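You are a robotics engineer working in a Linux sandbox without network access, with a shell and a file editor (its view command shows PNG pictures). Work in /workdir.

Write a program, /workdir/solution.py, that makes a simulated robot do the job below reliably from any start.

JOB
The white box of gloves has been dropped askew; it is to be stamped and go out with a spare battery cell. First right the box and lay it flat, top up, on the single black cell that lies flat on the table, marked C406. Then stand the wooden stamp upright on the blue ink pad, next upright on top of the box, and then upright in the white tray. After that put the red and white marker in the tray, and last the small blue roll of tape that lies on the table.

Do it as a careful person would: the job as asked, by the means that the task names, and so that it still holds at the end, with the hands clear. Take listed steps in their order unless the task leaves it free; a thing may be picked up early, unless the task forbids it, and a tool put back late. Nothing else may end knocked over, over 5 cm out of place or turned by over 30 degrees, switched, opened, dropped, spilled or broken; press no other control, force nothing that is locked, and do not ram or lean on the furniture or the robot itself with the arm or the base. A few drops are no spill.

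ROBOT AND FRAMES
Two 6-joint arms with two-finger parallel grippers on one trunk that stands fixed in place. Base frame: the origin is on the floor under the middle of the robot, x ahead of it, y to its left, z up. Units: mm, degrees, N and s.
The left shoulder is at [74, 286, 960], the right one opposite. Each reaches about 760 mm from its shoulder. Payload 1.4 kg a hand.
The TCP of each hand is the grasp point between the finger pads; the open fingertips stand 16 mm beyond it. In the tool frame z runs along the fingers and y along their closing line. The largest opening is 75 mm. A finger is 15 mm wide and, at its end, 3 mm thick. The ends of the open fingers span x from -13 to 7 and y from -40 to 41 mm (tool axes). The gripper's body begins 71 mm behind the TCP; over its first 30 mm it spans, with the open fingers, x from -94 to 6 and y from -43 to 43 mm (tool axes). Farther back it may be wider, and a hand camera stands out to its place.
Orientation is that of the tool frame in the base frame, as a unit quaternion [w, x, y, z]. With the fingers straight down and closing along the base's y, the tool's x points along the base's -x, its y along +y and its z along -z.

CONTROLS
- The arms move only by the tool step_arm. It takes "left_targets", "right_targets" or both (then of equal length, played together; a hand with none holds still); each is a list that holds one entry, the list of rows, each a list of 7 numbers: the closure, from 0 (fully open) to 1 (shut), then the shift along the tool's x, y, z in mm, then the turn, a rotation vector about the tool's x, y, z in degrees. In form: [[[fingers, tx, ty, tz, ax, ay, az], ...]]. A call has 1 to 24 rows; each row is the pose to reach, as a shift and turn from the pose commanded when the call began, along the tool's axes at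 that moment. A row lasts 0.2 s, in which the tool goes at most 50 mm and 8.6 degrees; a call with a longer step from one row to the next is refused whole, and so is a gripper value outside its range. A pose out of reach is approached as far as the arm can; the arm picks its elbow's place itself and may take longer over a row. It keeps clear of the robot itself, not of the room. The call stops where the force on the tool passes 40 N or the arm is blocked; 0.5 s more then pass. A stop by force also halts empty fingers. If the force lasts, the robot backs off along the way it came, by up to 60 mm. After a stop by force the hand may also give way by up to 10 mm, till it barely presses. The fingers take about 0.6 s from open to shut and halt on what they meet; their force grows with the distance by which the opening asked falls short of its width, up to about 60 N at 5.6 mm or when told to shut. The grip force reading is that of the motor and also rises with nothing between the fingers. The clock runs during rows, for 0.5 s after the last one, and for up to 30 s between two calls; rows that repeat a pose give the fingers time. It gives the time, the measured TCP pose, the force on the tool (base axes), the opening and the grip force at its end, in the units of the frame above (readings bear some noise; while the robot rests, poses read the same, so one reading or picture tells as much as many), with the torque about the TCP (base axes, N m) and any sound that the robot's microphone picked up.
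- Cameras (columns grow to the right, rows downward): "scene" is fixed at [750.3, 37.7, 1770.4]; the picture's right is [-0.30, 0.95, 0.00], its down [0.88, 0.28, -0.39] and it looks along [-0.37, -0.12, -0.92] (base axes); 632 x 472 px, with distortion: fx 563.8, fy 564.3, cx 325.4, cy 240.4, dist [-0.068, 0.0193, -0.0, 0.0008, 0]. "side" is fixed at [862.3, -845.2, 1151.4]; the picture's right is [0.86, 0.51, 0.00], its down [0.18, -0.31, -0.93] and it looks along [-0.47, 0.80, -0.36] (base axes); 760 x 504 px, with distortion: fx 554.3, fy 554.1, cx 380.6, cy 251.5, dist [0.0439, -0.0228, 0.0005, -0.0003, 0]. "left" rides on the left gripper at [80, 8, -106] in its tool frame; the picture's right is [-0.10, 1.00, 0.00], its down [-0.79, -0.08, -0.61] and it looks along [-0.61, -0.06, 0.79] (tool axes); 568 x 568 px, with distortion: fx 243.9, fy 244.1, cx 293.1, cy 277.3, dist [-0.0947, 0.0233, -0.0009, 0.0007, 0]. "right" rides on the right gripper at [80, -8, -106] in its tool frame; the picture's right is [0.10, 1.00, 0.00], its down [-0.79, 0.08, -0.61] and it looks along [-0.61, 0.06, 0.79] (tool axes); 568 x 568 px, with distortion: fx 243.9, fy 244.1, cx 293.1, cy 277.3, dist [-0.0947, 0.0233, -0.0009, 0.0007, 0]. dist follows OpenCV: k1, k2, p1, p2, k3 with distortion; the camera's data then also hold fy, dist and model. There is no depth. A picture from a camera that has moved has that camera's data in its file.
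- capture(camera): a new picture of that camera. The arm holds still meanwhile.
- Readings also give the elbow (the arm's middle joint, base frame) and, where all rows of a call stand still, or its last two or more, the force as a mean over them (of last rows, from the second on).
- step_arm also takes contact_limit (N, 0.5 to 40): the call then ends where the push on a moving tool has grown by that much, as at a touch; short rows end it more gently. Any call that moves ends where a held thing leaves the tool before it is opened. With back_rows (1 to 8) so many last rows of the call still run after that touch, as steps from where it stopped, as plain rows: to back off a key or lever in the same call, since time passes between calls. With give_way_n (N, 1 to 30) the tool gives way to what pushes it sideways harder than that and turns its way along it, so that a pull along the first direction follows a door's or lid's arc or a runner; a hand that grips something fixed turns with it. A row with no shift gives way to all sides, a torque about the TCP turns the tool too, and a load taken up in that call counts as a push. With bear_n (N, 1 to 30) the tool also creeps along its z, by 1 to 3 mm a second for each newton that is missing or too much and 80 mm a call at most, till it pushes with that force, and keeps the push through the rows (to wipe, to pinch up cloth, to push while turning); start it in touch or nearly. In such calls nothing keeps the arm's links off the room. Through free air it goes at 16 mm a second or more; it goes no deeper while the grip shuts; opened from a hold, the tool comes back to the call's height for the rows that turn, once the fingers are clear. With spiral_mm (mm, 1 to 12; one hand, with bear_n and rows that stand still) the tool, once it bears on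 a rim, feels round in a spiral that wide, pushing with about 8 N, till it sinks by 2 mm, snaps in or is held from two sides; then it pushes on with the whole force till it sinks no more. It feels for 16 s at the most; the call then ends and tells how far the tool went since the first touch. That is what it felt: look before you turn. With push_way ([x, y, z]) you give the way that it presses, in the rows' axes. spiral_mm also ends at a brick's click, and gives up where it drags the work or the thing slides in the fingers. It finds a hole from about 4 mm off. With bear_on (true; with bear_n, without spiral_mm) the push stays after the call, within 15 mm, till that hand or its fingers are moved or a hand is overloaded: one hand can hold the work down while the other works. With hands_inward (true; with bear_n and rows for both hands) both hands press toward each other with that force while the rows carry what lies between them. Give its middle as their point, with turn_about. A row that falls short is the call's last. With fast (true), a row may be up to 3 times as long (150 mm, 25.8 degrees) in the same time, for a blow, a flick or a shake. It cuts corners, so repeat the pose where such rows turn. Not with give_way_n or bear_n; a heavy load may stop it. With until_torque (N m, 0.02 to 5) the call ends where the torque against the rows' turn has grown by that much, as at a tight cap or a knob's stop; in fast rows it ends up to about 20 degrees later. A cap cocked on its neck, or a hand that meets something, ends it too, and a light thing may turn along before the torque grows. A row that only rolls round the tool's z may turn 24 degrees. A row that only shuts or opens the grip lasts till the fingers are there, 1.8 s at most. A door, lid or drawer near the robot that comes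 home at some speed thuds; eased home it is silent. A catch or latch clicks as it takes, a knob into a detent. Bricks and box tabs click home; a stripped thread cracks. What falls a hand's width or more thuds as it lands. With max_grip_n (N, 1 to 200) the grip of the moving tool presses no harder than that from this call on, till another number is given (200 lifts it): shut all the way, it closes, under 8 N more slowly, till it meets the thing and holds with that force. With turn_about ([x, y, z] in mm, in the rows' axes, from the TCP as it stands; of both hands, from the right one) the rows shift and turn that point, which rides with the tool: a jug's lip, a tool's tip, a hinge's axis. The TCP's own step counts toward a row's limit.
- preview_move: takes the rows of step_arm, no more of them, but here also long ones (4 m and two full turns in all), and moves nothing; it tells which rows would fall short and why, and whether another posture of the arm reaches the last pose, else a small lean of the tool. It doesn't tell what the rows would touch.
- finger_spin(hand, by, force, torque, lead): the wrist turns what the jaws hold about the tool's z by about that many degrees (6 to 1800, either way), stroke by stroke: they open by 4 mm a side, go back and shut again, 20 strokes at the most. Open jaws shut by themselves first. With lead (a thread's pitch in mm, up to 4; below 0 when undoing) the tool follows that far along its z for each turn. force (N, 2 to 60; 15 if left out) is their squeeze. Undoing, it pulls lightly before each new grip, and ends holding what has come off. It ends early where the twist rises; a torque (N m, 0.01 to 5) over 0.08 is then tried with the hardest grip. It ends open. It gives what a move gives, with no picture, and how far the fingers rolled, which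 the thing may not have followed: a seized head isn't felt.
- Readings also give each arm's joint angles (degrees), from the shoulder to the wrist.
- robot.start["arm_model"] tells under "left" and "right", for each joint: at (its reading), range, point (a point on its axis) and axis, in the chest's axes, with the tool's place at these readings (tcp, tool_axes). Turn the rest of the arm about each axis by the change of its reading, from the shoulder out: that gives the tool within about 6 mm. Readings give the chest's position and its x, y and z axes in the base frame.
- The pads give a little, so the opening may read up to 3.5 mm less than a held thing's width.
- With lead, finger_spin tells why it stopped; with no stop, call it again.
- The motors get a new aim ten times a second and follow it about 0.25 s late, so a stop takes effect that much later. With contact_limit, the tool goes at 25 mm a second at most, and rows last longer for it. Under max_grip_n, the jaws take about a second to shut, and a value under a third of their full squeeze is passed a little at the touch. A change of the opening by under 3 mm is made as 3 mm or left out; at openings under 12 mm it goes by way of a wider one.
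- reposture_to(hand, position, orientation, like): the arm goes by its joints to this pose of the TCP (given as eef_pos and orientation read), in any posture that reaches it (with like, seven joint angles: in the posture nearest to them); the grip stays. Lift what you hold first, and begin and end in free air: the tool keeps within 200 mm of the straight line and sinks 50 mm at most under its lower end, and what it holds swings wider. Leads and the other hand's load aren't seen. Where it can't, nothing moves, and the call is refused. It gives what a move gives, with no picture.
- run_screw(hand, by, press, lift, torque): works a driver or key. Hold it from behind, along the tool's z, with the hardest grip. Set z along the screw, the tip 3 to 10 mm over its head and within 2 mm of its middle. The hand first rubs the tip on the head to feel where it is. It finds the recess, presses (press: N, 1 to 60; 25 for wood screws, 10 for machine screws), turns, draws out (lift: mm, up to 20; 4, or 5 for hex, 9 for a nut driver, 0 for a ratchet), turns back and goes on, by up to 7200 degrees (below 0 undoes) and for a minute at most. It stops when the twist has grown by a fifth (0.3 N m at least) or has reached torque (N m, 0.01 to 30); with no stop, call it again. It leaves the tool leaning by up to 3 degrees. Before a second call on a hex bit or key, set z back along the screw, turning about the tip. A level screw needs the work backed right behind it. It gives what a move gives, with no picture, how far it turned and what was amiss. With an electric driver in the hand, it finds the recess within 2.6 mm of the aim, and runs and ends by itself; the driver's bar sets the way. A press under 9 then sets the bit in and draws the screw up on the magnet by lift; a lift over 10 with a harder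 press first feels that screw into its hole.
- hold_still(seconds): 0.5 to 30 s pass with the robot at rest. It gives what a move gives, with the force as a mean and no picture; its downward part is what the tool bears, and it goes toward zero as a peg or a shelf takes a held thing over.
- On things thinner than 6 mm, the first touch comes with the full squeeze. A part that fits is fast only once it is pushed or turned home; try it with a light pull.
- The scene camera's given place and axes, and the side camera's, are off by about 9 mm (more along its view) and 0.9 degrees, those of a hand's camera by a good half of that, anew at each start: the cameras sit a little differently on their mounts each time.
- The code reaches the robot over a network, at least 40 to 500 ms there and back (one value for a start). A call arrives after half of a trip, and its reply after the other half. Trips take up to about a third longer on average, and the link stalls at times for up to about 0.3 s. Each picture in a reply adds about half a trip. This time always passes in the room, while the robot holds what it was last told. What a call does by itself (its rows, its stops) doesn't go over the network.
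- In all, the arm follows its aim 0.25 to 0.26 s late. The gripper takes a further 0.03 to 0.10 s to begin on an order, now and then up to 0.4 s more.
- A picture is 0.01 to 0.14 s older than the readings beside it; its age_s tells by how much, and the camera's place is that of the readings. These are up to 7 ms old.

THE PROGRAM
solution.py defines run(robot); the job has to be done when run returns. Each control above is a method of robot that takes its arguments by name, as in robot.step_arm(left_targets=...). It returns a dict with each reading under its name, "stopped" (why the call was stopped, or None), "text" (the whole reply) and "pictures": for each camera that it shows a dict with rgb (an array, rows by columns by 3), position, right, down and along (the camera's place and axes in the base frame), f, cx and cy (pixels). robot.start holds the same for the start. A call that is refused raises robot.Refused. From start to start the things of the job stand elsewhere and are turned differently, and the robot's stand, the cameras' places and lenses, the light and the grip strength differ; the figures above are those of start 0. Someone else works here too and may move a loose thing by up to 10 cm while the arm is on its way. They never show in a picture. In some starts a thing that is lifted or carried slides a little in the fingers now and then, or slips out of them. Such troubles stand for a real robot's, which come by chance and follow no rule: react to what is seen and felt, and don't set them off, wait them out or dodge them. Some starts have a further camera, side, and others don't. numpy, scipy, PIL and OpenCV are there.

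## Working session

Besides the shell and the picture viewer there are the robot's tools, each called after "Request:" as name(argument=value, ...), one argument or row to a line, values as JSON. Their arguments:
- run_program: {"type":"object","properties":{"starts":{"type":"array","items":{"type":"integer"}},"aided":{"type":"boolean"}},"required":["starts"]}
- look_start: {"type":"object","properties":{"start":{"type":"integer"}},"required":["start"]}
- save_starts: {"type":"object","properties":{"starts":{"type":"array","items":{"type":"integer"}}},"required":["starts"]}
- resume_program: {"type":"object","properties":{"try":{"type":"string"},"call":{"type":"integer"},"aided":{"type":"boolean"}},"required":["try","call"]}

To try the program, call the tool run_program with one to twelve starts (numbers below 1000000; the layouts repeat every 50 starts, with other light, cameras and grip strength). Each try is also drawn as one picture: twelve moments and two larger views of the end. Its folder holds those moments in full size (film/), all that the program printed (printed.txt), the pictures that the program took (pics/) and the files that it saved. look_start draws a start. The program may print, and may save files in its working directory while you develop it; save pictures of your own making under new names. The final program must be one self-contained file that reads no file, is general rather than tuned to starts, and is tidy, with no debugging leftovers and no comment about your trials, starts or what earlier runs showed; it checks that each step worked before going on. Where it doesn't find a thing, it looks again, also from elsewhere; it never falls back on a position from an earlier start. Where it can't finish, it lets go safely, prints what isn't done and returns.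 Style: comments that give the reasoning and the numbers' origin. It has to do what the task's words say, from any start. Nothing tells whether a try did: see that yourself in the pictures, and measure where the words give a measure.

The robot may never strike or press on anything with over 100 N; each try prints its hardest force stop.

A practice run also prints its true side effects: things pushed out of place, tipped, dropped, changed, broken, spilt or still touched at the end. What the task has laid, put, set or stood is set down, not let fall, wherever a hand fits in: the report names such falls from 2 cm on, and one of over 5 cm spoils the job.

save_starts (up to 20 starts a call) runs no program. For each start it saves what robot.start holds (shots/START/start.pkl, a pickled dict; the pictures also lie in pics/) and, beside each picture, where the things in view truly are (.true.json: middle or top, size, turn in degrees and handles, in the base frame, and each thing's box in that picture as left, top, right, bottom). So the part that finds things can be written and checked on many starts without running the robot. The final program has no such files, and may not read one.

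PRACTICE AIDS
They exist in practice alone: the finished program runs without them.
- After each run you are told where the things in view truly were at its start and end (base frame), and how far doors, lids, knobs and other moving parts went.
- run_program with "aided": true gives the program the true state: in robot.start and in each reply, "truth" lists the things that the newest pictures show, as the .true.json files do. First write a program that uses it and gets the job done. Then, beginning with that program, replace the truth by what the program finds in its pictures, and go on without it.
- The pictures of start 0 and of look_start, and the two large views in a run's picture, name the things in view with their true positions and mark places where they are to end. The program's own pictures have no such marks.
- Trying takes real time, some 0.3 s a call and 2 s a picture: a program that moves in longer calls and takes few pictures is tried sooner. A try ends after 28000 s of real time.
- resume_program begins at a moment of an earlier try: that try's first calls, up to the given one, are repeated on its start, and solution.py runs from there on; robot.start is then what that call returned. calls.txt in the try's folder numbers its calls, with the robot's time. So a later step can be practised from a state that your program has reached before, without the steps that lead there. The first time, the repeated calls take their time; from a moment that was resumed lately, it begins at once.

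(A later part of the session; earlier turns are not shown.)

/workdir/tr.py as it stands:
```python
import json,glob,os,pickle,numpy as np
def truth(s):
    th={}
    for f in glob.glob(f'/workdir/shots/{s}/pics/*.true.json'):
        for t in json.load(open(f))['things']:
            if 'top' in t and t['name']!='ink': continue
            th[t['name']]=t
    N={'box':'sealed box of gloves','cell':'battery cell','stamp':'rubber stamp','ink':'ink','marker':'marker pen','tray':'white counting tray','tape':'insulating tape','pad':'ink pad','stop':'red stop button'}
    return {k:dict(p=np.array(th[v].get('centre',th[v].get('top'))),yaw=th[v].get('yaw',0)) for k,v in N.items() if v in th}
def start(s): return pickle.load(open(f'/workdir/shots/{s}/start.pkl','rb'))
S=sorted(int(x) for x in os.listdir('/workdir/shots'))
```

```bash
cd /workdir; cat src/p3_plan.py
```

```text
# ---------------------------------------------------------------- keeping clear

# The robot's shelf, its mast and the feet of its arms, as the fixed cameras show them.
TRUNK = [Solid(cuboid((-60, 180), (-400, 400), (853, 893))), Solid(cuboid((-45, 45), (-45, 45), (893, 1600)))]
TRUNK += [Solid(lathe([(-67, 45), (45, 45)], 8) + arm_base(side)) for side in (-1, 1)]
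FINGERTIP = np.array([6.5, 0, 16.5])
TOO_RISKY = 4       # about 2 mm of overlap at the fingertips, to which the soft arm gives way


class Room:
    """What one arm has to keep clear of, as the world is known now; the other arm is parked aside."""

    def __init__(self, world, hand, handled=None, carried=False):
        self.world, self.hand, self.side = world, hand, SIDE[hand]
        solids = {name: SHAPES[name].solids for name in world.lying() if not (carried and name == handled)}
        if handled == 'box' and 'tray' in solids:
            # Level fingers could pass its thin walls unnoticed, between the points that stand for them.
            solids['tray'] = [Solid(SHAPES['tray'].corners)]
        # The stamp topples at a touch, so it gets a wider berth: pose, solids and margin of each obstacle.
        self.obstacles = [(world.pose(name), solids[name], 10 * (name == 'stamp' != handled)) for name in solids]
        self.obstacles += [(np.eye(4), [solid], 0) for solid in TRUNK]
        if 'console' in world.anchor:
            self.obstacles += [(world.pose('console'), [solid], 0) for solid in FIXTURE]

    def risk(self, points, radii, error):
        """For each set of balls: every obstacle adds 1 if they touch it, and e times less for each
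        `error` of room that is left."""
        sets, spots = points.shape[:-1], np.ascontiguousarray(points.reshape(-1, 3).T, 'f4')
        radii, error = (np.broadcast_to(np.float32(a), sets).ravel() for a in (radii, error))
        worst = [((spots[2] - TABLE_Z - radii) / error).reshape(sets).min(-1)]
        for T, solids, margin in self.obstacles:
            corners, into = np.vstack([solid.corners for solid in solids]).astype('f4'), inverse(T).astype('f4')
            local = into[:3, :3] @ spots + into[:3, 3:]
            # The gap to a box around all its solids is good enough for what is far from it.
            gap = np.maximum(corners.min(0)[:, None] - local, local - corners.max(0)[:, None]).max(0)
            close = np.flatnonzero(gap < radii + margin + 6 * error)
            gap[close] = np.min([(solid.planes[:, :3] @ local[:, close] + solid.planes[:, 3:]).max(0)
                                 for solid in solids], 0)
            worst.append(((gap - radii - margin) / error).reshape(sets).min(-1))
        return np.exp(-np.maximum(worst, -8)).sum(0)

    def arm_risk(self, q, opening, load=np.empty((0, 3)), slack=0):
        """The risk at joint readings q, with a load given by points in the tool's frame."""
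        q = q + self.world.part((self.hand, 'joints'), None)
        T = forward(self.side, q)[0]
        finger = FINGER_POINTS + opening / 2 * Y
        points = np.vstack([finger, finger * [1, -1, 1], load])
        centres, radii = arm_balls(self.side, q)
        centres, radii = centres[..., :-3, :], np.r_[np.zeros(len(points)), radii[:-3]]    # not those at the shoulder
        points = np.concatenate([carry(T, points), centres], -2)
        # After a close look the fingertips are good to 1.5 mm, and the hand's attitude to 1.2 degrees.
        away = length(points - carry(T, FINGERTIP[None]))[0]
        error = 1.5 + slack + .02 * np.minimum(away, 250)
        return self.risk(points + self.world.part((self.hand, 'base'), None), radii, error)

    def reach_cost(self, poses):
        """Joint readings for sets of poses, and what their nearness to the joints' limits costs."""
        q = self.world.reading_for(self.hand, poses)
        room = joint_room(q).min(-1)
        return q, np.where(room > 1.5, 3 * np.exp(-np.maximum(room, 0) / 4), np.inf)

    def touch_cost(self, q, opening):
        """For sets of joint readings: 3 for the worst risk of 1."""
        risk = self.arm_risk(q.reshape(-1, 6), opening).reshape(q.shape[:-1]).max(-1)
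        return np.where(risk < TOO_RISKY, 3 * risk, np.inf)

    def route(self, start, goal, opening, load=np.empty((0, 3))):
        """Joint readings to pass on the way to the goal, joined by straight lines in joint space;
        None if every way tried runs into something."""
        def leg_cost(a, b):
            travel = joint_travel(self.side, a, b)
            steps = np.linspace(a, b, int(travel / 15) + 2)
            # On its way the arm strays a few millimetres more than where it is watched.
            risk = self.arm_risk(steps, opening, load, slack=2.5)
            return np.inf if risk.max() > limit else travel * (1 / 300 + risk.mean() / 4)

        limit = max(1, 1.2 * self.arm_risk(np.array([start, goal]), opening, load, slack=2.5).max())
        ups, downs = ([(above, leg_cost(q, above)) for above in [q] + [raised(self.side, q, h) for h in (30, 70, 130, 200)]]
                      for q in (start, goal))
        ways = [(up + leg_cost(a, b) + down, [a, b]) for i, (a, up) in enumerate(ups)
                for j, (b, down) in enumerate(downs) if up + down < np.inf and (abs(i - j) < 2 or i * j == 0)]
        if not any(cost < np.inf for cost, _ in ways) and not len(load):
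            middle = np.array([0., 10, 85, 75, 90, 0])      # high and close to the robot, fingers down
            ways = [(up + leg_cost(a, middle) + leg_cost(middle, b) + down, [a, middle, b])
                    for a, up in ups for b, down in downs if up + down < np.inf]
        cost, stops = min(ways, key=lambda way: way[0], default=(np.inf, None))
        if cost == np.inf:
            return None
        return [q for q in stops if q is not start and q is not goal] + [goal]


def joint_travel(side, a, b):
    """About how far the hand goes between two sets of joint angles; a degree of turn counts as 4 mm."""
    T = forward(side, np.linspace(a, b, 7))[0]
    cosine = (np.einsum('nij,nij->n', T[1:, :3, :3], T[:-1, :3, :3]) - 1) / 2
    return 6 * max(length(np.diff(T[:, :3, 3], axis=0)).max(), 4 * np.degrees(np.arccos(min(cosine.min(), 1))))


# ---------------------------------------------------------------- grasps and set-downs

HOVER = 55 * Z      # high enough for the open fingers to pass over what they are to take


class Grasps:
    """Ways to take a thing, as arrays with one entry for each.

    hold: the tool's pose in the thing's frame once the fingers are shut.
    entry: that pose while they are still open.
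    way_out: the shift in the thing's frame that frees the fingers; None if they leave upward.
    """

    def __init__(self, hold, cost, width, opening, entry=None, way_out=None):
        self.hold, self.cost, self.width, self.opening, self.way_out = hold, cost, width, opening, way_out
        self.entry = hold if entry is None else entry

    def stand_off(self, T, index):
        """The shift that frees the fingers from the thing at T."""
        if self.way_out is None:
            return HOVER + 0 * T[..., :3, 3]
        return (T[..., :3, :3] @ self.way_out[index][..., None])[..., 0]


def _from_above(middle, headings, tilts, contacts, width, opening):
    """Grasps with a level closing line, about which the fingers lean; leaning is what lengthens the reach.
    contacts: where the thing's middle may lie between the pads, the better place first."""
    a, tilt, k = grid(headings, tilts, range(len(contacts))).T
    hold = shift(middle) @ turn(Z, a) @ turn(Y, 90 - tilt) @ AHEAD @ shift(-np.array(contacts)[k.astype(int)])
    return Grasps(hold, (tilt / 65) ** 2 + 2 * k, width, opening)


def _pinches():
    """Only the box's 66 mm of height fit between the fingers, so it is pinched by top and bottom,
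    with level fingers, somewhere along an edge that stands free."""
    holds, entries, ways, pitches = [], [], [], []
    for facing, half_length, half_width in ((0, 107, 61), (90, 61, 107), (180, 107, 61), (270, 61, 107)):
        across = half_width - np.r_[8, 14, 20, 28:half_width:16]
        u, depth, skew, roll, pitch = grid(np.r_[across, -across], (17, 21, 26, 34), range(-60, 61, 10), (-90, 90),
                                           (0, 3, 6)).T
        tip = turn(Z, facing) @ shift(np.c_[depth - half_length, u, 0 * u + 33]) @ turn(Z, skew)
        tool = turn(X, roll) @ AHEAD @ shift(-FINGERTIP)
        holds.append(tip @ tool)
        entries.append(tip @ shift(-10 * X) @ turn(Y, pitch) @ shift(10 * X) @ tool)
        ways.append(-(depth[:, None] + 14) * turn(Z, facing)[:3, 0])
        pitches.append(pitch)
    hold, entry, way_out, pitch = (np.concatenate(a) for a in (holds, entries, ways, pitches))
    # The box's 4 N pry the jaws apart the harder, the shorter the pads' hold is along the lever.
    pad = grid(np.arange(-34, 8, 3), [0], np.arange(-26, 17, 3))
    pad = carry(hold, pad[pad[:, 0] > np.interp(-pad[:, 2], -FINGER[:, 0], FINGER[:, 1])])[..., :2]
    inside = (abs(pad) < (105, 59)).all(-1)
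    middle = (pad * inside[..., None]).sum(1) / np.maximum(inside.sum(1), 1)[:, None]
    along = np.einsum('npk,nk->np', pad - middle[:, None], unit(middle))
    extent = np.sqrt(12 * (along ** 2 * inside).sum(1) / np.maximum(inside.sum(1), 1))
    prying = 4 * length(middle) / np.maximum(extent, 1)
    freed = ~(abs(pad + way_out[:, None, :2]) < (115, 69)).all(-1).any(-1)
    keep = freed & (prying < 36)        # the grip has about 60 N
    return Grasps(hold[keep], ((prying / 24) ** 3 + (pitch / 8) ** 2)[keep], 66, 75, entry[keep], way_out[keep])


# The marker, the tape and a fallen stamp are so low that only the fingers' tips get below their middle.
GRASPS = {'box': _pinches(),
          'stamp': _from_above(62 * Z, range(0, 360, 15), (-55, -48, -20, 0, 15, 30, 40, 50, 60, 68, 75),
                               [(-3, 0, -2), (1, 0, 7)], 31, 56),
          'marker': _from_above(9 * Z, (0, 180), range(-40, 61, 5), [(3.5, 0, 10)], 17, 42),
          'tape': _from_above(10.5 * Z, range(0, 360, 10), (0, 10, 20, 30, 38, 46, 54), [(3, 0, 10)], 62, 75)}


# Where things go in the tray, in the order in which they come: spots as (to the left, away from the robot),
# and the room wanted around them.  The marker lies aslant, so that the left arm can lean along it.
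BERTHS = {'stamp': ([(-62, -28)], 0), 'marker': (np.linspace((35, -50), (-50, 50), 9), 18), 'tape': ([(52, 22)], 40)}


def set_downs(world, name, goal):
    """Poses in which the thing may end, in the goal's frame, and what each costs."""
    if goal == 'cell':
        x, y, a = grid(range(-18, 19, 6), range(-18, 19, 6), range(0, 360, 10)).T
        cost = (x ** 2 + y ** 2) / 18 ** 2 + np.sqrt(abs(np.sin(np.radians(a))))     # squarely on it is tidiest
    elif goal == 'pad':
        # Turned by 20 degrees, the stamp's 62 x 32 mm still fit on the 96 x 58 mm of ink.
        x, y, a = grid((-10, 0, 10), [0], (-20, -10, 0, 10, 20, 160, 170, 180, 190, 200)).T
        cost = (x / 20) ** 2 + (np.sin(np.radians(a)) / .5) ** 2
    elif goal == 'box':
        x, y, a = grid(range(-45, 46, 15), range(-24, 25, 12), range(0, 360, 15)).T
        cost = (x / 40) ** 2 + (y / 25) ** 2
    elif goal == 'free spot':
        x, y, a = grid((-15, 0, 15), (-15, 0, 15), range(0, 360, 15)).T
        cost = (x ** 2 + y ** 2) / 20 ** 2
    else:
        x, y, a = grid(range(-72, 73, 8), range(-48, 49, 8), range(0, 360, 15)).T
        T = world.pose('tray')
        berths = {key: np.array(spots) * np.sign([T[1, 0], T[0, 1]]) for key, (spots, _) in BERTHS.items()}
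        cost = (length(np.c_[x, y] - berths[name].mean(0)) / 30) ** 2
        points = carry(shift(np.c_[x, y, 0 * x]) @ turn(Z, a), surface(name))[..., :2]
        for later in list(BERTHS)[list(BERTHS).index(name) + 1:]:
            gap = length(points[:, :, None] - berths[later]).min((1, 2)) - BERTHS[later][1]
            cost += 3 * np.exp(-np.maximum(gap, -6) / 6)
        keep = (cost < 14) & (abs(points) < (91, 66)).all((1, 2))
        x, y, a, cost = x[keep], y[keep], a[keep], cost[keep]
    return shift(np.c_[x, y, 0 * x + rest_height(name, goal)]) @ turn(Z, a), cost


def surface(name):
    """Some 80 points that stand for a thing while it is carried."""
    edges = SHAPES[name].edges
    return edges[::len(edges) // 80 + 1, :3]


def stance(T, stand_off):
    """The poses that the tool passes around a grasp or a set-down at T."""
    return np.stack([T, shift(stand_off / 2) @ T, shift(stand_off) @ T, shift(HOVER) @ T], -3)


def best_pairs(world, hand, name, goal, index, hold, cost):
    """Pairs these grasps (by their index in GRASPS, hold and cost) with set-downs.  Gives the best few as
    (cost, position in index, set-down in the goal's frame)."""
    grasps, room = GRASPS[name], Room(world, hand, name, carried=True)
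    local, end_cost = set_downs(world, name, goal)
    ends = world.pose(goal) @ local
    # The thing's lowest 9 mm are left out, as it is meant to touch its support.
    body = np.maximum(surface(name), [-np.inf, -np.inf, 9])
    end_cost = end_cost + 5 * np.minimum(room.risk(carry(ends, body), 0, 2.5), 8)
    total = (cost[:, None] + end_cost).ravel()
    starts = world.reading_for(hand, world.pose(name) @ hold)
    order, found = np.argsort(total), []
    for batch in np.array_split(order, len(order) // 4000 + 1):
        # What follows only adds to the costs, so it ends once no pair can beat the best.
        bound = min([pair[0] for pair in found], default=np.inf)
        if total[batch[0]] > bound:
            break
        g, e = np.divmod(batch, len(ends))
        q, extra = room.reach_cost(stance(ends[e] @ hold[g], grasps.stand_off(ends[e], index[g])))
        so_far = total[batch] + extra + (abs(q[:, 0] - starts[g]).max(-1) / (70 if name == 'box' else 200)) ** 2
        keep = np.argsort(so_far)[:min(500, (so_far < bound).sum())]
        if len(keep):
            costs = so_far[keep] + room.touch_cost(q[keep], grasps.opening)
            found += [(c, g[k], local[e[k]]) for c, k in zip(costs, keep) if c < np.inf]
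    return sorted(found, key=lambda pair: pair[0])[:40]


def pick_costs(world, hand, name, index):
    """What it costs to take the thing, as it lies now, with each of these grasps."""
    grasps, room, T = GRASPS[name], Room(world, hand, name), world.pose(name)
    poses = stance(T @ grasps.entry[index], grasps.stand_off(T, index))
    q, cost = room.reach_cost(poses)
    keep = np.flatnonzero(cost < np.inf)
    for batch in np.array_split(keep, len(keep) // 500 + 1) if len(keep) else ():
        cost[batch] += room.touch_cost(q[batch, :3], grasps.opening)
    return cost + grasps.cost[index]


def plan(world, name, goal, failed=()):
    """The best way to bring the thing to its goal, as (cost, hand, index of the grasp, set-down), or None.
    Grasps like those that have failed, given as (hand, index), cost more."""
    grasps, options = GRASPS[name], []
    for hand in SIDE:
        cost = pick_costs(world, hand, name, np.arange(len(grasps.cost)))
        for k in (k for failing_hand, k in failed if failing_hand == hand):
            cost += 2 * np.exp(-length(carry(grasps.entry - grasps.entry[k], -100 * Z[None])[:, 0]) / 40)
        index = np.argsort(cost)[:min(200, (cost < np.inf).sum())]
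        if len(index):
            options += [(c, hand, index[k], end)
                        for c, k, end in best_pairs(world, hand, name, goal, index, grasps.hold[index], cost[index])]
    for option in sorted(options, key=lambda option: option[0])[:12]:
        _, hand, k, end = option
        start, stop = (world.reading_for(hand, shift(HOVER) @ T @ grasps.hold[k])
                       for T in (world.pose(name), world.pose(goal) @ end))
        load = carry(inverse(grasps.hold[k]), surface(name))
        if Room(world, hand, name, carried=True).route(start, stop, grasps.width, load):
            return option
    return None


def swept_by(world, option):
    """Points that the arm and the box take up in this way of moving the box."""
    _, hand, k, end = option
    grasps, ends = GRASPS['box'], np.array([world.pose('box'), world.pose('cell') @ end])
    tools = stance(ends @ grasps.hold[k], grasps.stand_off(ends, k))
    parts = arm_balls(SIDE[hand], world.reading_for(hand, tools))[0], carry(tools, FINGER_POINTS), carry(ends, surface('box'))
    return np.vstack([part.reshape(-1, 3) for part in parts])


def in_the_way(world, option):
    """The small thing that makes moving the box much riskier than it need be, and the points from
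    which to keep it; None if there is none."""
    state, present = world.saved(), [name for name in SMALL if name in world.anchor]
    world.anchor = {name: T for name, T in world.anchor.items() if name not in present}
    bare = plan(world, 'box', 'cell')
    world.restore(state)
    if bare is None or not present or option and option[0] < bare[0] + 3:
        return None
    swept = swept_by(world, bare)
    return min(present, key=lambda name: length(carry(world.pose(name), surface(name))[:, None] - swept).min()), swept


def free_spot(world, name, avoid=np.empty((0, 3))):
    """A place for the thing with room around it, near the middle of where both hands reach."""
    spots = grid(range(300, 521, 10), range(-300, 301, 10), [TABLE_Z + 40])
    # Between the things that are on it, there surely is table.
    sides = ConvexHull([world.pose(other)[:2, 3] for other in world.anchor]).equations
    outside = np.maximum((spots[:, :2] @ sides[:, :2].T + sides[:, 2]).max(1), 0)
    points = np.vstack([avoid] + [carry(world.pose(other), SHAPES[other].corners if other == 'console' else surface(other))
                                  for other in world.lying() if other != name])
    room = np.array([length(points - spot).min() for spot in spots])
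    cost = outside / 5 + np.exp((130 - room) / 25) + (length(spots[:, :2] - [400, 0]) / 200) ** 2
    cost[world.floor_under('stamp', spots[:, :2]) > TABLE_Z] = np.inf
    return shift(spots[cost.argmin()] - 40 * Z)
```

```bash
cd /workdir; cat src/p4_act.py
```

```text
# ---------------------------------------------------------------- moving

class Hitch(Exception):
    """A step can't go on as planned; the text tells why."""


FRICTION = np.array([.25, .8, .25, .3, .3, .35])      # degrees by which each joint trails its aim, from the readings
EMPTY = 5       # an opening under this means that the fingers have shut on nothing


class Arm:
    """Drives one arm.  step_arm's rows start from the pose last commanded, which is kept as `aim`."""

    def __init__(self, robot, world, hand):
        self.robot, self.world, self.hand, self.side = robot, world, hand, SIDE[hand]
        self.aim = tool_pose(hand, robot.start)
        self.closure = 0.
        # The soft joints are aimed beyond where they are to rest: by `sag` against weight, by `drag` against friction.
        self.sag, self.empty_sag, self.drag = np.zeros((3, 6))
        self.grasp = None       # the index of the grasp with which it holds a thing
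        self.way_back = None    # while the fingers are around something: the joint readings that free them

    def send(self, poses):
        for first in range(0, len(poses), 24):
            steps = inverse(self.aim) @ poses[first:first + 24]
            turns = Rotation.from_matrix(steps[:, :3, :3]).as_rotvec(degrees=True)
            rows = np.c_[np.full(len(steps), self.closure), steps[:, :3, 3], turns]
            reply = self.robot.step_arm(**{self.hand + '_targets': [rows.tolist()]})
            self.world.read(reply)
            self.aim = poses[first + len(steps) - 1]
            if reply['stopped'] or 'out of reach' in reply['text']:
                self.aim, self.drag = tool_pose(self.hand, reply), np.zeros(6)
                raise Hitch(f'the {self.hand} arm fell short ({reply["stopped"] or "out of reach"})')

    def glide(self, q, pace):
        """Goes straight through joint space to the readings q, at `pace` mm a row.  Gives the step by
        which the tool then misses them."""
        drag = FRICTION * np.clip((q - self.world.q[self.hand]) / .2, -1, 1)
        start, self.drag = joints_for(self.side, self.aim) - self.drag + drag, drag
        start, end = np.clip([start, q + self.sag + drag], JOINT_MIN + [1, 1, 24, 1, 1, 1], JOINT_MAX - 1)
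        # The true arm falls behind its readings if a nearly straight elbow moves over 3 degrees a row.
        rows = int(max(joint_travel(self.side, start, end) / pace, abs(end - start)[2] / 3)) + 1
        # The last pose is repeated, so that the arm has settled when a picture follows.
        self.send(forward(self.side, np.vstack([np.linspace(start, end, rows + 1), end]))[0])
        return between(*forward(self.side, np.array([q, self.world.q[self.hand]]))[0])

    def learn_sag(self, q):
        """After a move to q through free air.  Of the first 0.4 degrees missed, some are only the joints' jerks."""
        miss = q - self.world.q[self.hand]
        self.sag = np.clip(self.sag + miss - .5 * np.clip(miss, -.4, .4), -5, 5)      # the box makes up to 4 degrees

    def bring(self, T, within=2., pace=12, tries=3):
        """Brings the tool truly to the nearby pose T, through free air, correcting by the readings."""
        for _ in range(tries):
            q = self.world.reading_for(self.hand, T, here=True)
            miss = self.glide(q, pace)
            self.learn_sag(q)
            if length(miss[:3]) < within and length(miss[3:]) < within:
                break

    def relax(self):
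        """Aims the arm where it is, so that it neither presses nor springs when the fingers move."""
        self.glide(self.world.q[self.hand], 6)

    def touch_down(self, T):
        """Lowers the tool past T, where its load should touch, till the readings show that it is held up.
        In free air they keep within 3 mm; 7 mm of overtravel make about 3 N."""
        for depth in np.arange(7, max(T[2, 3] - TABLE_Z, 8), 6):
            if self.glide(self.world.reading_for(self.hand, shift(-depth * Z) @ T, here=True), 4)[2] > 4:
                break
        self.relax()

    def set_fingers(self, opening):
        self.closure = 1 - opening / 75
        self.send(np.array([self.aim] * 2))

    def back_out(self):
        q, self.way_back = self.way_back, None
        if q is not None:
            self.glide(q, 8)
            self.learn_sag(q)


# ---------------------------------------------------------------- the job

STEPS = [('box', 'cell'), ('stamp', 'pad'), ('stamp', 'box'), ('stamp', 'tray'), ('marker', 'tray'), ('tape', 'tray')]
PARKED = np.array([-60., 20, 80, 80, 90, 0])      # high and out to the arm's own side, fingers down
# Joint readings from which a hand's camera overlooks the table.  They differ in every wrist joint,
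# which tells these joints' errors apart.
LOOKOUTS = np.array([[5., 8, 85, 70, 90, 0], [25, 25, 78, 55, 72, -20], [35, 22, 80, 58, 112, 25]])


class Job:
    def __init__(self, robot):
        self.robot, self.world = robot, World(robot.start)
        self.arms = {hand: Arm(robot, self.world, hand) for hand in SIDE}
        self.rounds = 0         # how often the hands have looked around
        self.unsure = True      # whether the table has to be surveyed before anything else is done
        self.dropped = set()    # things that have not been set down since they slipped out

    # -- looking and getting about

    def look(self, camera, seek=()):
        picture = Picture(camera, self.robot.capture(camera=camera)['pictures'][camera])
        return self.world.observe(picture, seek)

    def doubted(self, names=THINGS, trust=.65):
        return [name for name in names if self.world.trust.get(name, 0) < trust]

    def load(self, hand):
        """The thing in the hand, or None."""
        return next((name for name, holder in self.world.holder.items() if holder == hand), None)

    def travel(self, hand, q, name=None):
        """Takes the hand, with what it holds, to the joint readings q by a free way."""
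        world, arm, load = self.world, self.arms[hand], self.load(hand)
        arm.back_out()
        points = carry(inverse(world.tool(hand)) @ world.pose(load), surface(load)) if load else np.empty((0, 3))
        stops = Room(world, hand, name).route(world.q[hand], q, world.opening[hand], points)
        if stops is None:
            raise Hitch(f'there is no free way for the {hand} arm')
        for stop in stops:
            arm.glide(stop, 15 if load == 'box' else 28)
        arm.learn_sag(q)

    def park(self, hands=SIDE):
        for hand in hands:
            if not self.load(hand) and abs(self.world.q[hand] - PARKED).max() > 8:
                self.travel(hand, PARKED)

    def look_around(self):
        """Looks over the table with each free hand's camera, which also shows the errors of the arm's
        readings.  From the second time on it looks from other places."""
        for hand in SIDE if not any(self.world.holder.values()) else ():
            for q in LOOKOUTS + min(self.rounds, 1) * self.world.random.uniform(-1, 1, (3, 6)) * [15, 5, 0, 15, 15, 20]:
                self.travel(hand, q)
                self.look(hand, self.doubted())
            self.park()
        self.rounds += 1

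    def survey(self, needed):
        """Takes stock at the start and after a hitch: what the hands still hold and where the things are."""
        world = self.world
        for hand, arm in self.arms.items():
            name = self.load(hand)
            if name and world.opening[hand] < EMPTY:
                T = world.pose(name)
                world.put(name, settled(T, world.floor_under(name, T[None, :2, 3])[0]))
                world.trust[name], arm.way_back = 0, raised(arm.side, world.q[hand], 40)
                self.dropped.add(name)
            if self.load(hand) != 'box':
                arm.sag = np.zeros(6)
        self.park()
        self.look('scene', self.doubted())
        if not self.rounds or self.doubted(needed):
            self.look_around()
        for name in self.doubted(needed, .45):
            raise Hitch(f'the {name} is nowhere to be seen')
        self.unsure = False

    # -- taking and putting

    def confirm(self, hand, name):
        if self.look(hand).get(name, 0) < .5:
            self.world.trust[name] = 0
            raise Hitch(f'the {name} is not where it was')

    def take(self, hand, name, index):
        world, arm, grasps = self.world, self.arms[hand], GRASPS[name]

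        def pose(share):
            """The tool's pose at this share of the way out from the grasp."""
            T = world.pose(name)
            return shift(share * grasps.stand_off(T, index)) @ T @ grasps.entry[index]

        def check():
            self.confirm(hand, name)
            strayed = length((pose(0) - planned)[:3, 3])
            if strayed > 25 or pick_costs(world, hand, name, np.array([index]))[0] > cost + 3:
                raise Hitch(f'things have shifted around the {name}')

        cost, planned = pick_costs(world, hand, name, np.array([index]))[0], pose(0)
        self.park([other for other in SIDE if other != hand])
        arm.set_fingers(grasps.opening)
        self.travel(hand, raised(arm.side, world.reading_for(hand, pose(1.15)), 45), name)
        check()
        for share in (1.15, .85, .4) if name == 'box' else (.8, .35):
            arm.bring(pose(share))
            arm.way_back = world.reading_for(hand, pose(1.15), here=True)
            check()
        arm.empty_sag = arm.sag
        for _ in range(3):
            arm.bring(pose(0), pace=6, tries=2)
            arm.sag = arm.empty_sag         # what was missed here may be due to a touch
            arm.relax()
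            self.look(hand)
            # Shutting the fingers centres the thing between them and squares it; the rest of the miss stays.
            T = world.pose(name)
            miss = between(inverse(grasps.entry[index]), inverse(world.tool(hand)) @ T) * [1, 0, 1, 0, 1, 0]
            if length((inverse(pose(0)) @ world.tool(hand))[[0, 2], 3]) < 4.5:
                break
        else:
            raise Hitch(f'the fingers do not get around the {name}')
        arm.set_fingers(0)
        if not -4.5 < world.opening[hand] - grasps.width < 3:     # the pads give by up to 3.5 mm
            arm.set_fingers(grasps.opening)
            world.trust[name] = 0
            raise Hitch(f'the fingers missed the {name}')
        world.put(name, world.tool(hand) @ nudge(inverse(grasps.hold[index]), miss), GRIPPED, hand)
        arm.grasp, arm.way_back = index, None
        self.dropped.discard(name)
        if name == 'box':
            world.loosen((hand, 'posture'), LOADED_ERROR)
            world.loosen('tray', [3, 3, 0, 0, 0, 2])       # it may be dragged along a little
        arm.bring(shift(HOVER) @ T @ grasps.hold[index], 6, pace=8)

    def in_hand(self, hand, name):
        """Looks at the thing in the hand, where it may have slid, and gives the tool's pose in its frame."""
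        if self.world.opening[hand] < EMPTY:
            raise Hitch(f'the {name} has slipped out')
        self.look(hand)
        return inverse(self.world.pose(name)) @ self.world.tool(hand)

    def put(self, hand, name, goal):
        """Sets the held thing down on its goal.  False if that can't be done with the hold that it has."""
        world, arm, grasps = self.world, self.arms[hand], GRASPS[name]

        def choose():
            hold = self.in_hand(hand, name)
            hold = levelled(hold) if name == 'box' else hold
            pairs = best_pairs(world, hand, name, goal, np.array([arm.grasp]), hold[None], np.zeros(1))
            return pairs[0][2] if pairs else None

        def pose(height):
            return shift(height * Z) @ world.pose(goal) @ end @ inverse(world.pose(name)) @ world.tool(hand)

        for _ in range(3):
            end = choose()
            if end is None:
                return False
            if abs(between(world.tool(hand), pose(55))).max() < 15:
                break
            self.travel(hand, world.reading_for(hand, pose(55), here=name == 'box'), name)
            self.look('scene')
        if goal in self.doubted(trust=.45):
            raise Hitch(f'the {goal} is not where it was')
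        for height, within in (45, 5), (22, 3):
            arm.bring(pose(height), within, pace=8)
            self.in_hand(hand, name)
        arm.bring(pose(10), pace=8, tries=2)
        if name == 'box':
            # Aimed as if it were empty, the arm sinks under the box till the cell bears it.
            arm.sag = arm.empty_sag
            world.fade((hand, 'posture'), POSTURE_ERROR)
            hold = levelled(inverse(world.pose(name)) @ world.tool(hand))
            arm.glide(world.reading_for(hand, shift(-3 * Z) @ world.pose(goal) @ end @ hold), 4)
            arm.relax()
        else:
            arm.touch_down(pose(0))
        self.in_hand(hand, name)
        self.let_go(hand, name, world.pose(goal)[2, 3] + rest_height(name, goal))
        self.confirm(hand, name)
        return True

    def let_go(self, hand, name, height):
        """Opens the fingers from a thing that rests at this height, and frees them."""
        world, arm, grasps = self.world, self.arms[hand], GRASPS[name]
        T = settled(world.pose(name), height)
        away = shift(1.15 * grasps.stand_off(T, arm.grasp)) @ world.tool(hand)
        arm.way_back = world.reading_for(hand, away, here=True)
        world.put(name, T, JUST_SET_DOWN)
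        arm.set_fingers(grasps.opening)
        arm.back_out()

    # -- the steps

    def is_on(self, name, goal):
        world = self.world
        if world.holder.get(name) or self.doubted([name, goal], .45):
            return False
        local = inverse(world.pose(goal)) @ world.pose(name)
        half_x, half_y = {'cell': (35, 30), 'pad': (25, 16), 'box': (75, 40), 'tray': (88, 63)}[goal]
        return (abs(local[:3, 3] - rest_height(name, goal) * Z) < (half_x, half_y, 7)).all() and lean(local) < 8

    def advance(self, name, goal, failed):
        """Moves the thing to its goal; or, where that can't be done at once, it or another to a free spot."""
        world = self.world
        held = next(filter(None, map(self.load, SIDE)), None)
        if held is None:
            option = plan(world, name, goal, failed)
            blocker = in_the_way(world, option) if name == 'box' else None
            if blocker or option is None and name != 'box':
                name, goal = blocker[0] if blocker else name, 'free spot'
                world.free_spot = free_spot(world, *blocker or [name])
                option = plan(world, name, goal)
            elif option:
                failed.append(option[1:3])       # it only counts if there is another attempt
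            if option is None:
                raise Hitch(f'no grasp of the {name} leads to the {goal}')
            self.take(option[1], name, option[2])
        elif held != name:
            name, goal = held, 'free spot'
        hand = world.holder[name]
        if not self.put(hand, name, goal):
            world.free_spot = free_spot(world, name)
            if name == 'box' or not self.put(hand, name, 'free spot'):
                raise Hitch(f'there is no place for the {name}')

    def carry_out(self, name, goal):
        """Brings the thing to its goal; True once it is seen there."""
        failed, needed = [], [name, goal]
        for _ in range(8):
            try:
                if self.unsure or self.doubted(needed, .45):
                    self.survey(needed)
                # What has fallen into place is still taken up and set down, if it can be.
                if self.is_on(name, goal) and (name not in self.dropped or not plan(self.world, name, goal)):
                    return True
                self.advance(name, goal, failed)
            except (Hitch, self.robot.Refused) as hitch:
                print(f'Trying again: {hitch}.')
                self.unsure = True
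        return not self.unsure and self.is_on(name, goal)

    def withdraw(self):
        """Lowers what a hand still holds onto whatever is under it, lets go, and parks the arms."""
        for hand, arm in self.arms.items():
            for _ in range(3):
                try:
                    name = self.load(hand)
                    if name:
                        arm.touch_down(self.world.tool(hand))
                        arm.sag = np.zeros(6)
                        self.let_go(hand, name, self.world.pose(name)[2, 3])
                    self.park([hand])
                    break
                except (Hitch, self.robot.Refused) as hitch:
                    print(f'While withdrawing: {hitch}.')


def levelled(hold):
    """The hold that a flat thing comes to once it no longer hangs in the fingers: closing line upright."""
    up = hold[:3, 1] * np.sign(hold[2, 1])
    T = nudge(hold, np.r_[0, 0, 0, np.degrees(np.cross(up, Z))])
    T[2, 3] = 33
    return T


def settled(T, height):
    """The pose in which a thing comes to stand if it is let go at T, nearly upright, on a level surface."""
    return shift(np.r_[T[:2, 3], height]) @ turn(Z, heading(T))


def run(robot):
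    job = Job(robot)
    # After the steps, the table is surveyed again, and each thing's last step is repeated if it no longer holds.
    last_steps = list(dict(STEPS).items())
    for done, step in enumerate(STEPS + last_steps):
        job.unsure |= done == len(STEPS)
        if not job.carry_out(*step):
            for name, goal in STEPS[done:] or [step]:
                print(f'Not done: the {name} on the {goal}.')
            break
    job.withdraw()
```

```bash
cd /workdir; cat harness.py; echo ------; cat t9.py; echo ------; cat chk.py; echo -----; cat show.py; echo ----; cat dev.py; nproc; ls runs | tail -30
```

```text
# ================= development harness (not part of the final program)
import pickle, time, traceback
np.set_printoptions(precision=1, suppress=True, linewidth=200)
_NAMES={'box':('sealed box of gloves',33),'cell':('battery cell',22),'stamp':('rubber stamp',39),'pad':('ink',14),'marker':('marker pen',9),'tray':('white counting tray',20),'tape':('insulating tape',9),'console':('red stop button',71)}
class _D: n=0;log=None;truth={};states=[];moves=[];job=None;t=0
def _log(*a): print(f'[{_D.n}]',*a,file=_D.log,flush=True)
def _truth(r):
    th={t['name']:t for t in r.get('truth') or [] if ('top' not in t or t['name']=='ink') and not (t['name']=='battery cell' and t['centre'][2]>750)}
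    return {k:(np.array(th[v].get('centre',th[v].get('top')),float),th[v].get('yaw',0),th[v].get('tilt',0),z) for k,(v,z) in _NAMES.items() if v in th}
class _Robot:
    def __init__(s,r): s.r=r;s.start=r.start;s.Refused=r.Refused
    def __getattr__(s,k):
        def f(**kw):
            r=getattr(s.r,k)(**kw);_D.n+=1;_D.t=r.get('t',_D.t)
            if k=='capture': _D.pic=r['pictures'][kw['camera']];_D.truth=_truth(r)
            if k=='step_arm':
                _D.reply=r
                if r['stopped'] or 'reach' in r['text'] or 'sound' in r['text'].lower(): _log('TEXT',r['stopped'],[l for l in r['text'].split('\n') if ':' not in l or len(l)>70 or 'sound' in l.lower()])
            return r
        return f
_print=print
def _errs(W,names):
    o=[]
    for n in names:
        if n in _D.truth and n in W.anchor:
            p,yaw,tilt,z=_D.truth[n];o.append((n,carry(W.pose(n),np.array([[0,0,z]]))[0]-p))
    return o
_observe=World.observe
def _obs(W,pic,seek=()):
    t=time.process_time();st=pickle.dumps(W.__dict__)
    T0=W.tool(pic.camera) if pic.camera in SIDE else None
    an=dict(W.anchor);sup=_observe(W,pic,seek);mv=[k for k in W.anchor if W.anchor[k] is not an.get(k)]
    _D.states.append(dict(n=_D.n,cam=pic.camera,state=st,seek=list(seek),meta={k:v for k,v in _D.pic.items() if k!='rgb'},truth=_D.truth,sup=sup))
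    e=_errs(W,list(W.anchor));m=np.median([v for _,v in e],0) if e else 0
    d=between(T0,W.tool(pic.camera)) if T0 is not None else np.zeros(6)
    _log('look',pic.camera,'%.1fs'%(time.process_time()-t),' '.join(f'{k[:3]}{v*100:.0f}' for k,v in sup.items()),'MOVED %s'%mv if mv else '','d %.1f %.1f'%(length(d[:3]),length(d[3:])),'err',' '.join(f'{n[:3]}{length(v-m):.0f}' for n,v in e if length(v-m)>3.5),
         *[f'held {n} {_D.truth[n][:3]} est tilt {lean(W.pose(n)):.0f} w {W.opening[W.holder[n]]}' for n in W.anchor if W.holder[n] and n in _D.truth])
    return sup
World.observe=_obs
_send=Arm.send
def _snd(A,poses):
    q0=A.world.q[A.hand].copy();a0=joints_for(A.side,A.aim)
    try: _send(A,poses)
    finally: _D.moves.append((_D.n,A.hand,a0,q0,joints_for(A.side,A.aim),A.world.q[A.hand].copy(),dict(A.world.holder),_D.reply[A.hand+'_ft_force'],_D.reply[A.hand+'_grip_width']))
Arm.send=_snd
_bring=Arm.bring
def _brg(A,T,*a,**k):
    n=_D.n;_bring(A,T,*a,**k);d=between(T,A.world.tool(A.hand));_log(' bring',_D.n-n,'miss',d[:3],'%.1f'%length(d[3:]),'z %.0f'%T[2,3])
Arm.bring=_brg
_plan=plan
def plan(W,name,goal,*a,**k):
    t=time.process_time();st=pickle.dumps(W.__dict__);o=_plan(W,name,goal,*a,**k);_D.states.append(dict(n=_D.n,cam='plan',state=st,name=name,goal=goal))
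    _log('PLAN' if len(W.anchor)>5 else 'BARE',name,goal.replace(' ',''),'%.1fs'%(time.process_time()-t),o and (round(float(o[0]),1),o[1],int(o[2]),carry(GRASPS[name].hold[o[2]],FINGERTIP[None])[0],o[3][:2,3],round(float(heading(o[3])))));return o
def print(*a,**k):
    if 'file' not in k: _log('PRINT',*a);a=(f'[{_D.n}]',)+a
    _print(*a,**k)
_run=run
def run(robot):
    _D.n=0;_D.log=open('log.txt','w');_D.states=[];_D.moves=[];t=time.process_time()
    try: _run(_Robot(robot))
    except Exception: traceback.print_exc();traceback.print_exc(file=_D.log)
    finally:
        pickle.dump((_D.states,_D.moves),open('states.pkl','wb'));print('end t %.0f cpu %.0f'%(_D.t,time.process_time()-t));_D.log.close()
------
from dev import *
STEPS=[('box','cell'),('stamp','pad'),('stamp','box'),('stamp','tray'),('marker','tray'),('tape','tray')]
def world_of(s):
    W=World(tr.start(s));TT=true_poses(tr.truth(s))
    for n,T in TT.items(): W.put(n,T,LYING)
    return W
if __name__=='__main__':
  print({k:len(g.cost) for k,g in GRASPS.items()})
  for s in (map(int,sys.argv[1:]) if len(sys.argv)>1 else tr.S):
    W=world_of(s);l=[];t=time.time()
    for name,goal in STEPS:
        o=plan(W,name,goal)
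        if o is None:
            l.append(f'{name[:3]}>{goal[:3]} NONE');
            E,c=set_downs(W,name,goal);W.put(name,W.pose(goal)@E[c.argmin()],LYING);continue
        c,h,k,e=o;G=GRASPS[name];pc=pick_costs(W,h,name,np.array([k]))[0]
        if name=='box':
            tip=carry(G.hold[k],FINGERTIP[None])[0];l.append(f'{h[0]} {c:.1f}/{pc:.1f}/{G.cost[k]:.1f} tip{tip[0]:.0f},{tip[1]:.0f} e{e[0,3]:.0f},{e[1,3]:.0f},{heading(e)%180:.0f}')
        else: l.append(f'{h[0]} {c:.1f}/{pc:.1f} t{180-lean(G.hold[k]):.0f}')
        W.put(name,W.pose(goal)@e,LYING)
    print(s,'%.0fs'%(time.time()-t),' | '.join(l),flush=True)
------
import sys,glob,re
for run in sys.argv[1:]:
  for d in sorted(glob.glob(f'runs/{run}*'),key=lambda s:(s.split('_')[0],int(s.split('start')[-1]))):
    try: L=open(d+'/log.txt').read().split('\n')
    except Exception: continue
    pl=[re.search(r"PLAN (\w+) (\w+) \S+ (?:\(([\d.]+), '(\w))?",l) for l in L if 'PLAN' in l]
    print(d[5:],' '.join(f'{m[1][:3]}>{m[2][:3]}:{m[3]}{m[4]}' for m in pl))
    for l in L:
        if 'TEXT' in l or ('PRINT' in l and 'end t' not in l) or 'Error' in l or 'File' in l: print('    ',l[:200])
        m=re.search(r'MOVED (\[.*?\])',l)
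        n=int(l[1:l.index(']')]) if l.startswith('[') else 0
        if m and n>20 and m[1]!="['console']": print('    ',l[:170])
        elif ' err ' in l and n>18:
            e=[x for x in re.findall(r'([a-z]{3})(\d+)',l.split(' err ')[1].split('held')[0]) if x[0]!='con' and int(x[1])>9]
            if e: print('    ',l[:170])
-----
from dev import *
import glob
def load(run):
    d=sorted(glob.glob(f'/workdir/runs/{run}*'))[0];S,M=pickle.load(open(d+'/states.pkl','rb'))
    F=sorted((f for f in glob.glob(d+'/pics/*.png') if '/000_' not in f),key=lambda f:int(f.split('/')[-1].split('_')[0]))
    for s,f in zip([s for s in S if s['cam']!='plan'],F): s['file']=f
    return d,(S,M)
def world(st):
    W=World.__new__(World);W.__dict__.update(pickle.loads(st['state']));return W
def picture(d,st):
    rgb=cv2.imread(st['file'])[...,::-1].copy();return Picture(st['cam'],dict(st['meta'],rgb=rgb)),rgb
if __name__=='__main__':
    d,(S,M)=load(sys.argv[1]);ims=[];lab=[]
    for n in map(int,sys.argv[2:]):
        st=[s for s in S if s['n']==n and s['cam']!='plan'][0];W=world(st);pic,rgb=picture(d,st)
        sup=W.observe(pic,st['seek']);print(n,{k:round(float(v),2) for k,v in sup.items()})
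        if not sup: print(W.fit(pic,W.lying(),W.x))
        ims.append(overlay(W,pic,rgb));lab.append(n)
    mont(ims,'v/a.png',min(len(ims),3) if len(ims)!=4 else 2,568,568,lab)
----
import sys,time,pickle,os
src=''.join(open('/workdir/src/'+f).read() for f in sorted(os.listdir('/workdir/src')) if f.startswith('p') and f.endswith('.py'))
open('/workdir/core.py','w').write(src)
from core import *
import tr
from mont import mont
np.set_printoptions(precision=1,suppress=True,linewidth=200)
def true_poses(T):
    o={}
    for k,z in(('box',33),('cell',22),('stamp',39),('marker',9),('tape',9),('tray',20)):
        if k in T: o[k]=shift(T[k]['p']-[0,0,z])@turn(Z,T[k]['yaw'])
    if 'ink' in T: o['pad']=shift(T['ink']['p']-[0,0,14])@turn(Z,T['ink']['yaw'])
    if 'stop' in T: o['console']=shift(T['stop']['p']-[0,0,71])
    return o
def overlay(W,pic,rgb,S=1):
    im=cv2.resize(rgb[...,::-1],None,fx=S,fy=S,interpolation=cv2.INTER_CUBIC)
    for n in list(W.anchor)+([(pic.camera,-1),(pic.camera,1)] if pic.camera in SIDE else []):
        e=W.visible_edges(pic,n)
        if not len(e): continue
        v=Outline(pic,e,inverse(W.camera(pic))@W.pose(n));o,c=pic.nearest_edges(v.pixels,v.normals,v.tone,2);o[c==0]=9
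        for p,d in zip(v.pixels,o): cv2.circle(im,tuple(np.int32(((p+.5)*S-.5)*4)),3,(0,255,0) if abs(d)<1.5 else (255,0,255),-1,cv2.LINE_8,2)
    return im
2
006_start1
007_start17
007_start5
008_start1
009_start1
010_start2
010_start3
011_start1
011_start3
012_start0
012_start10
012_start2
012_start4
012_start6
012_start7
012_start8
012_start9
013_start11
013_start12
013_start13
013_start14
013_start15
013_start16
013_start17
013_start24
013_start26
013_start5
014_start17
015_start17
016_start0
```

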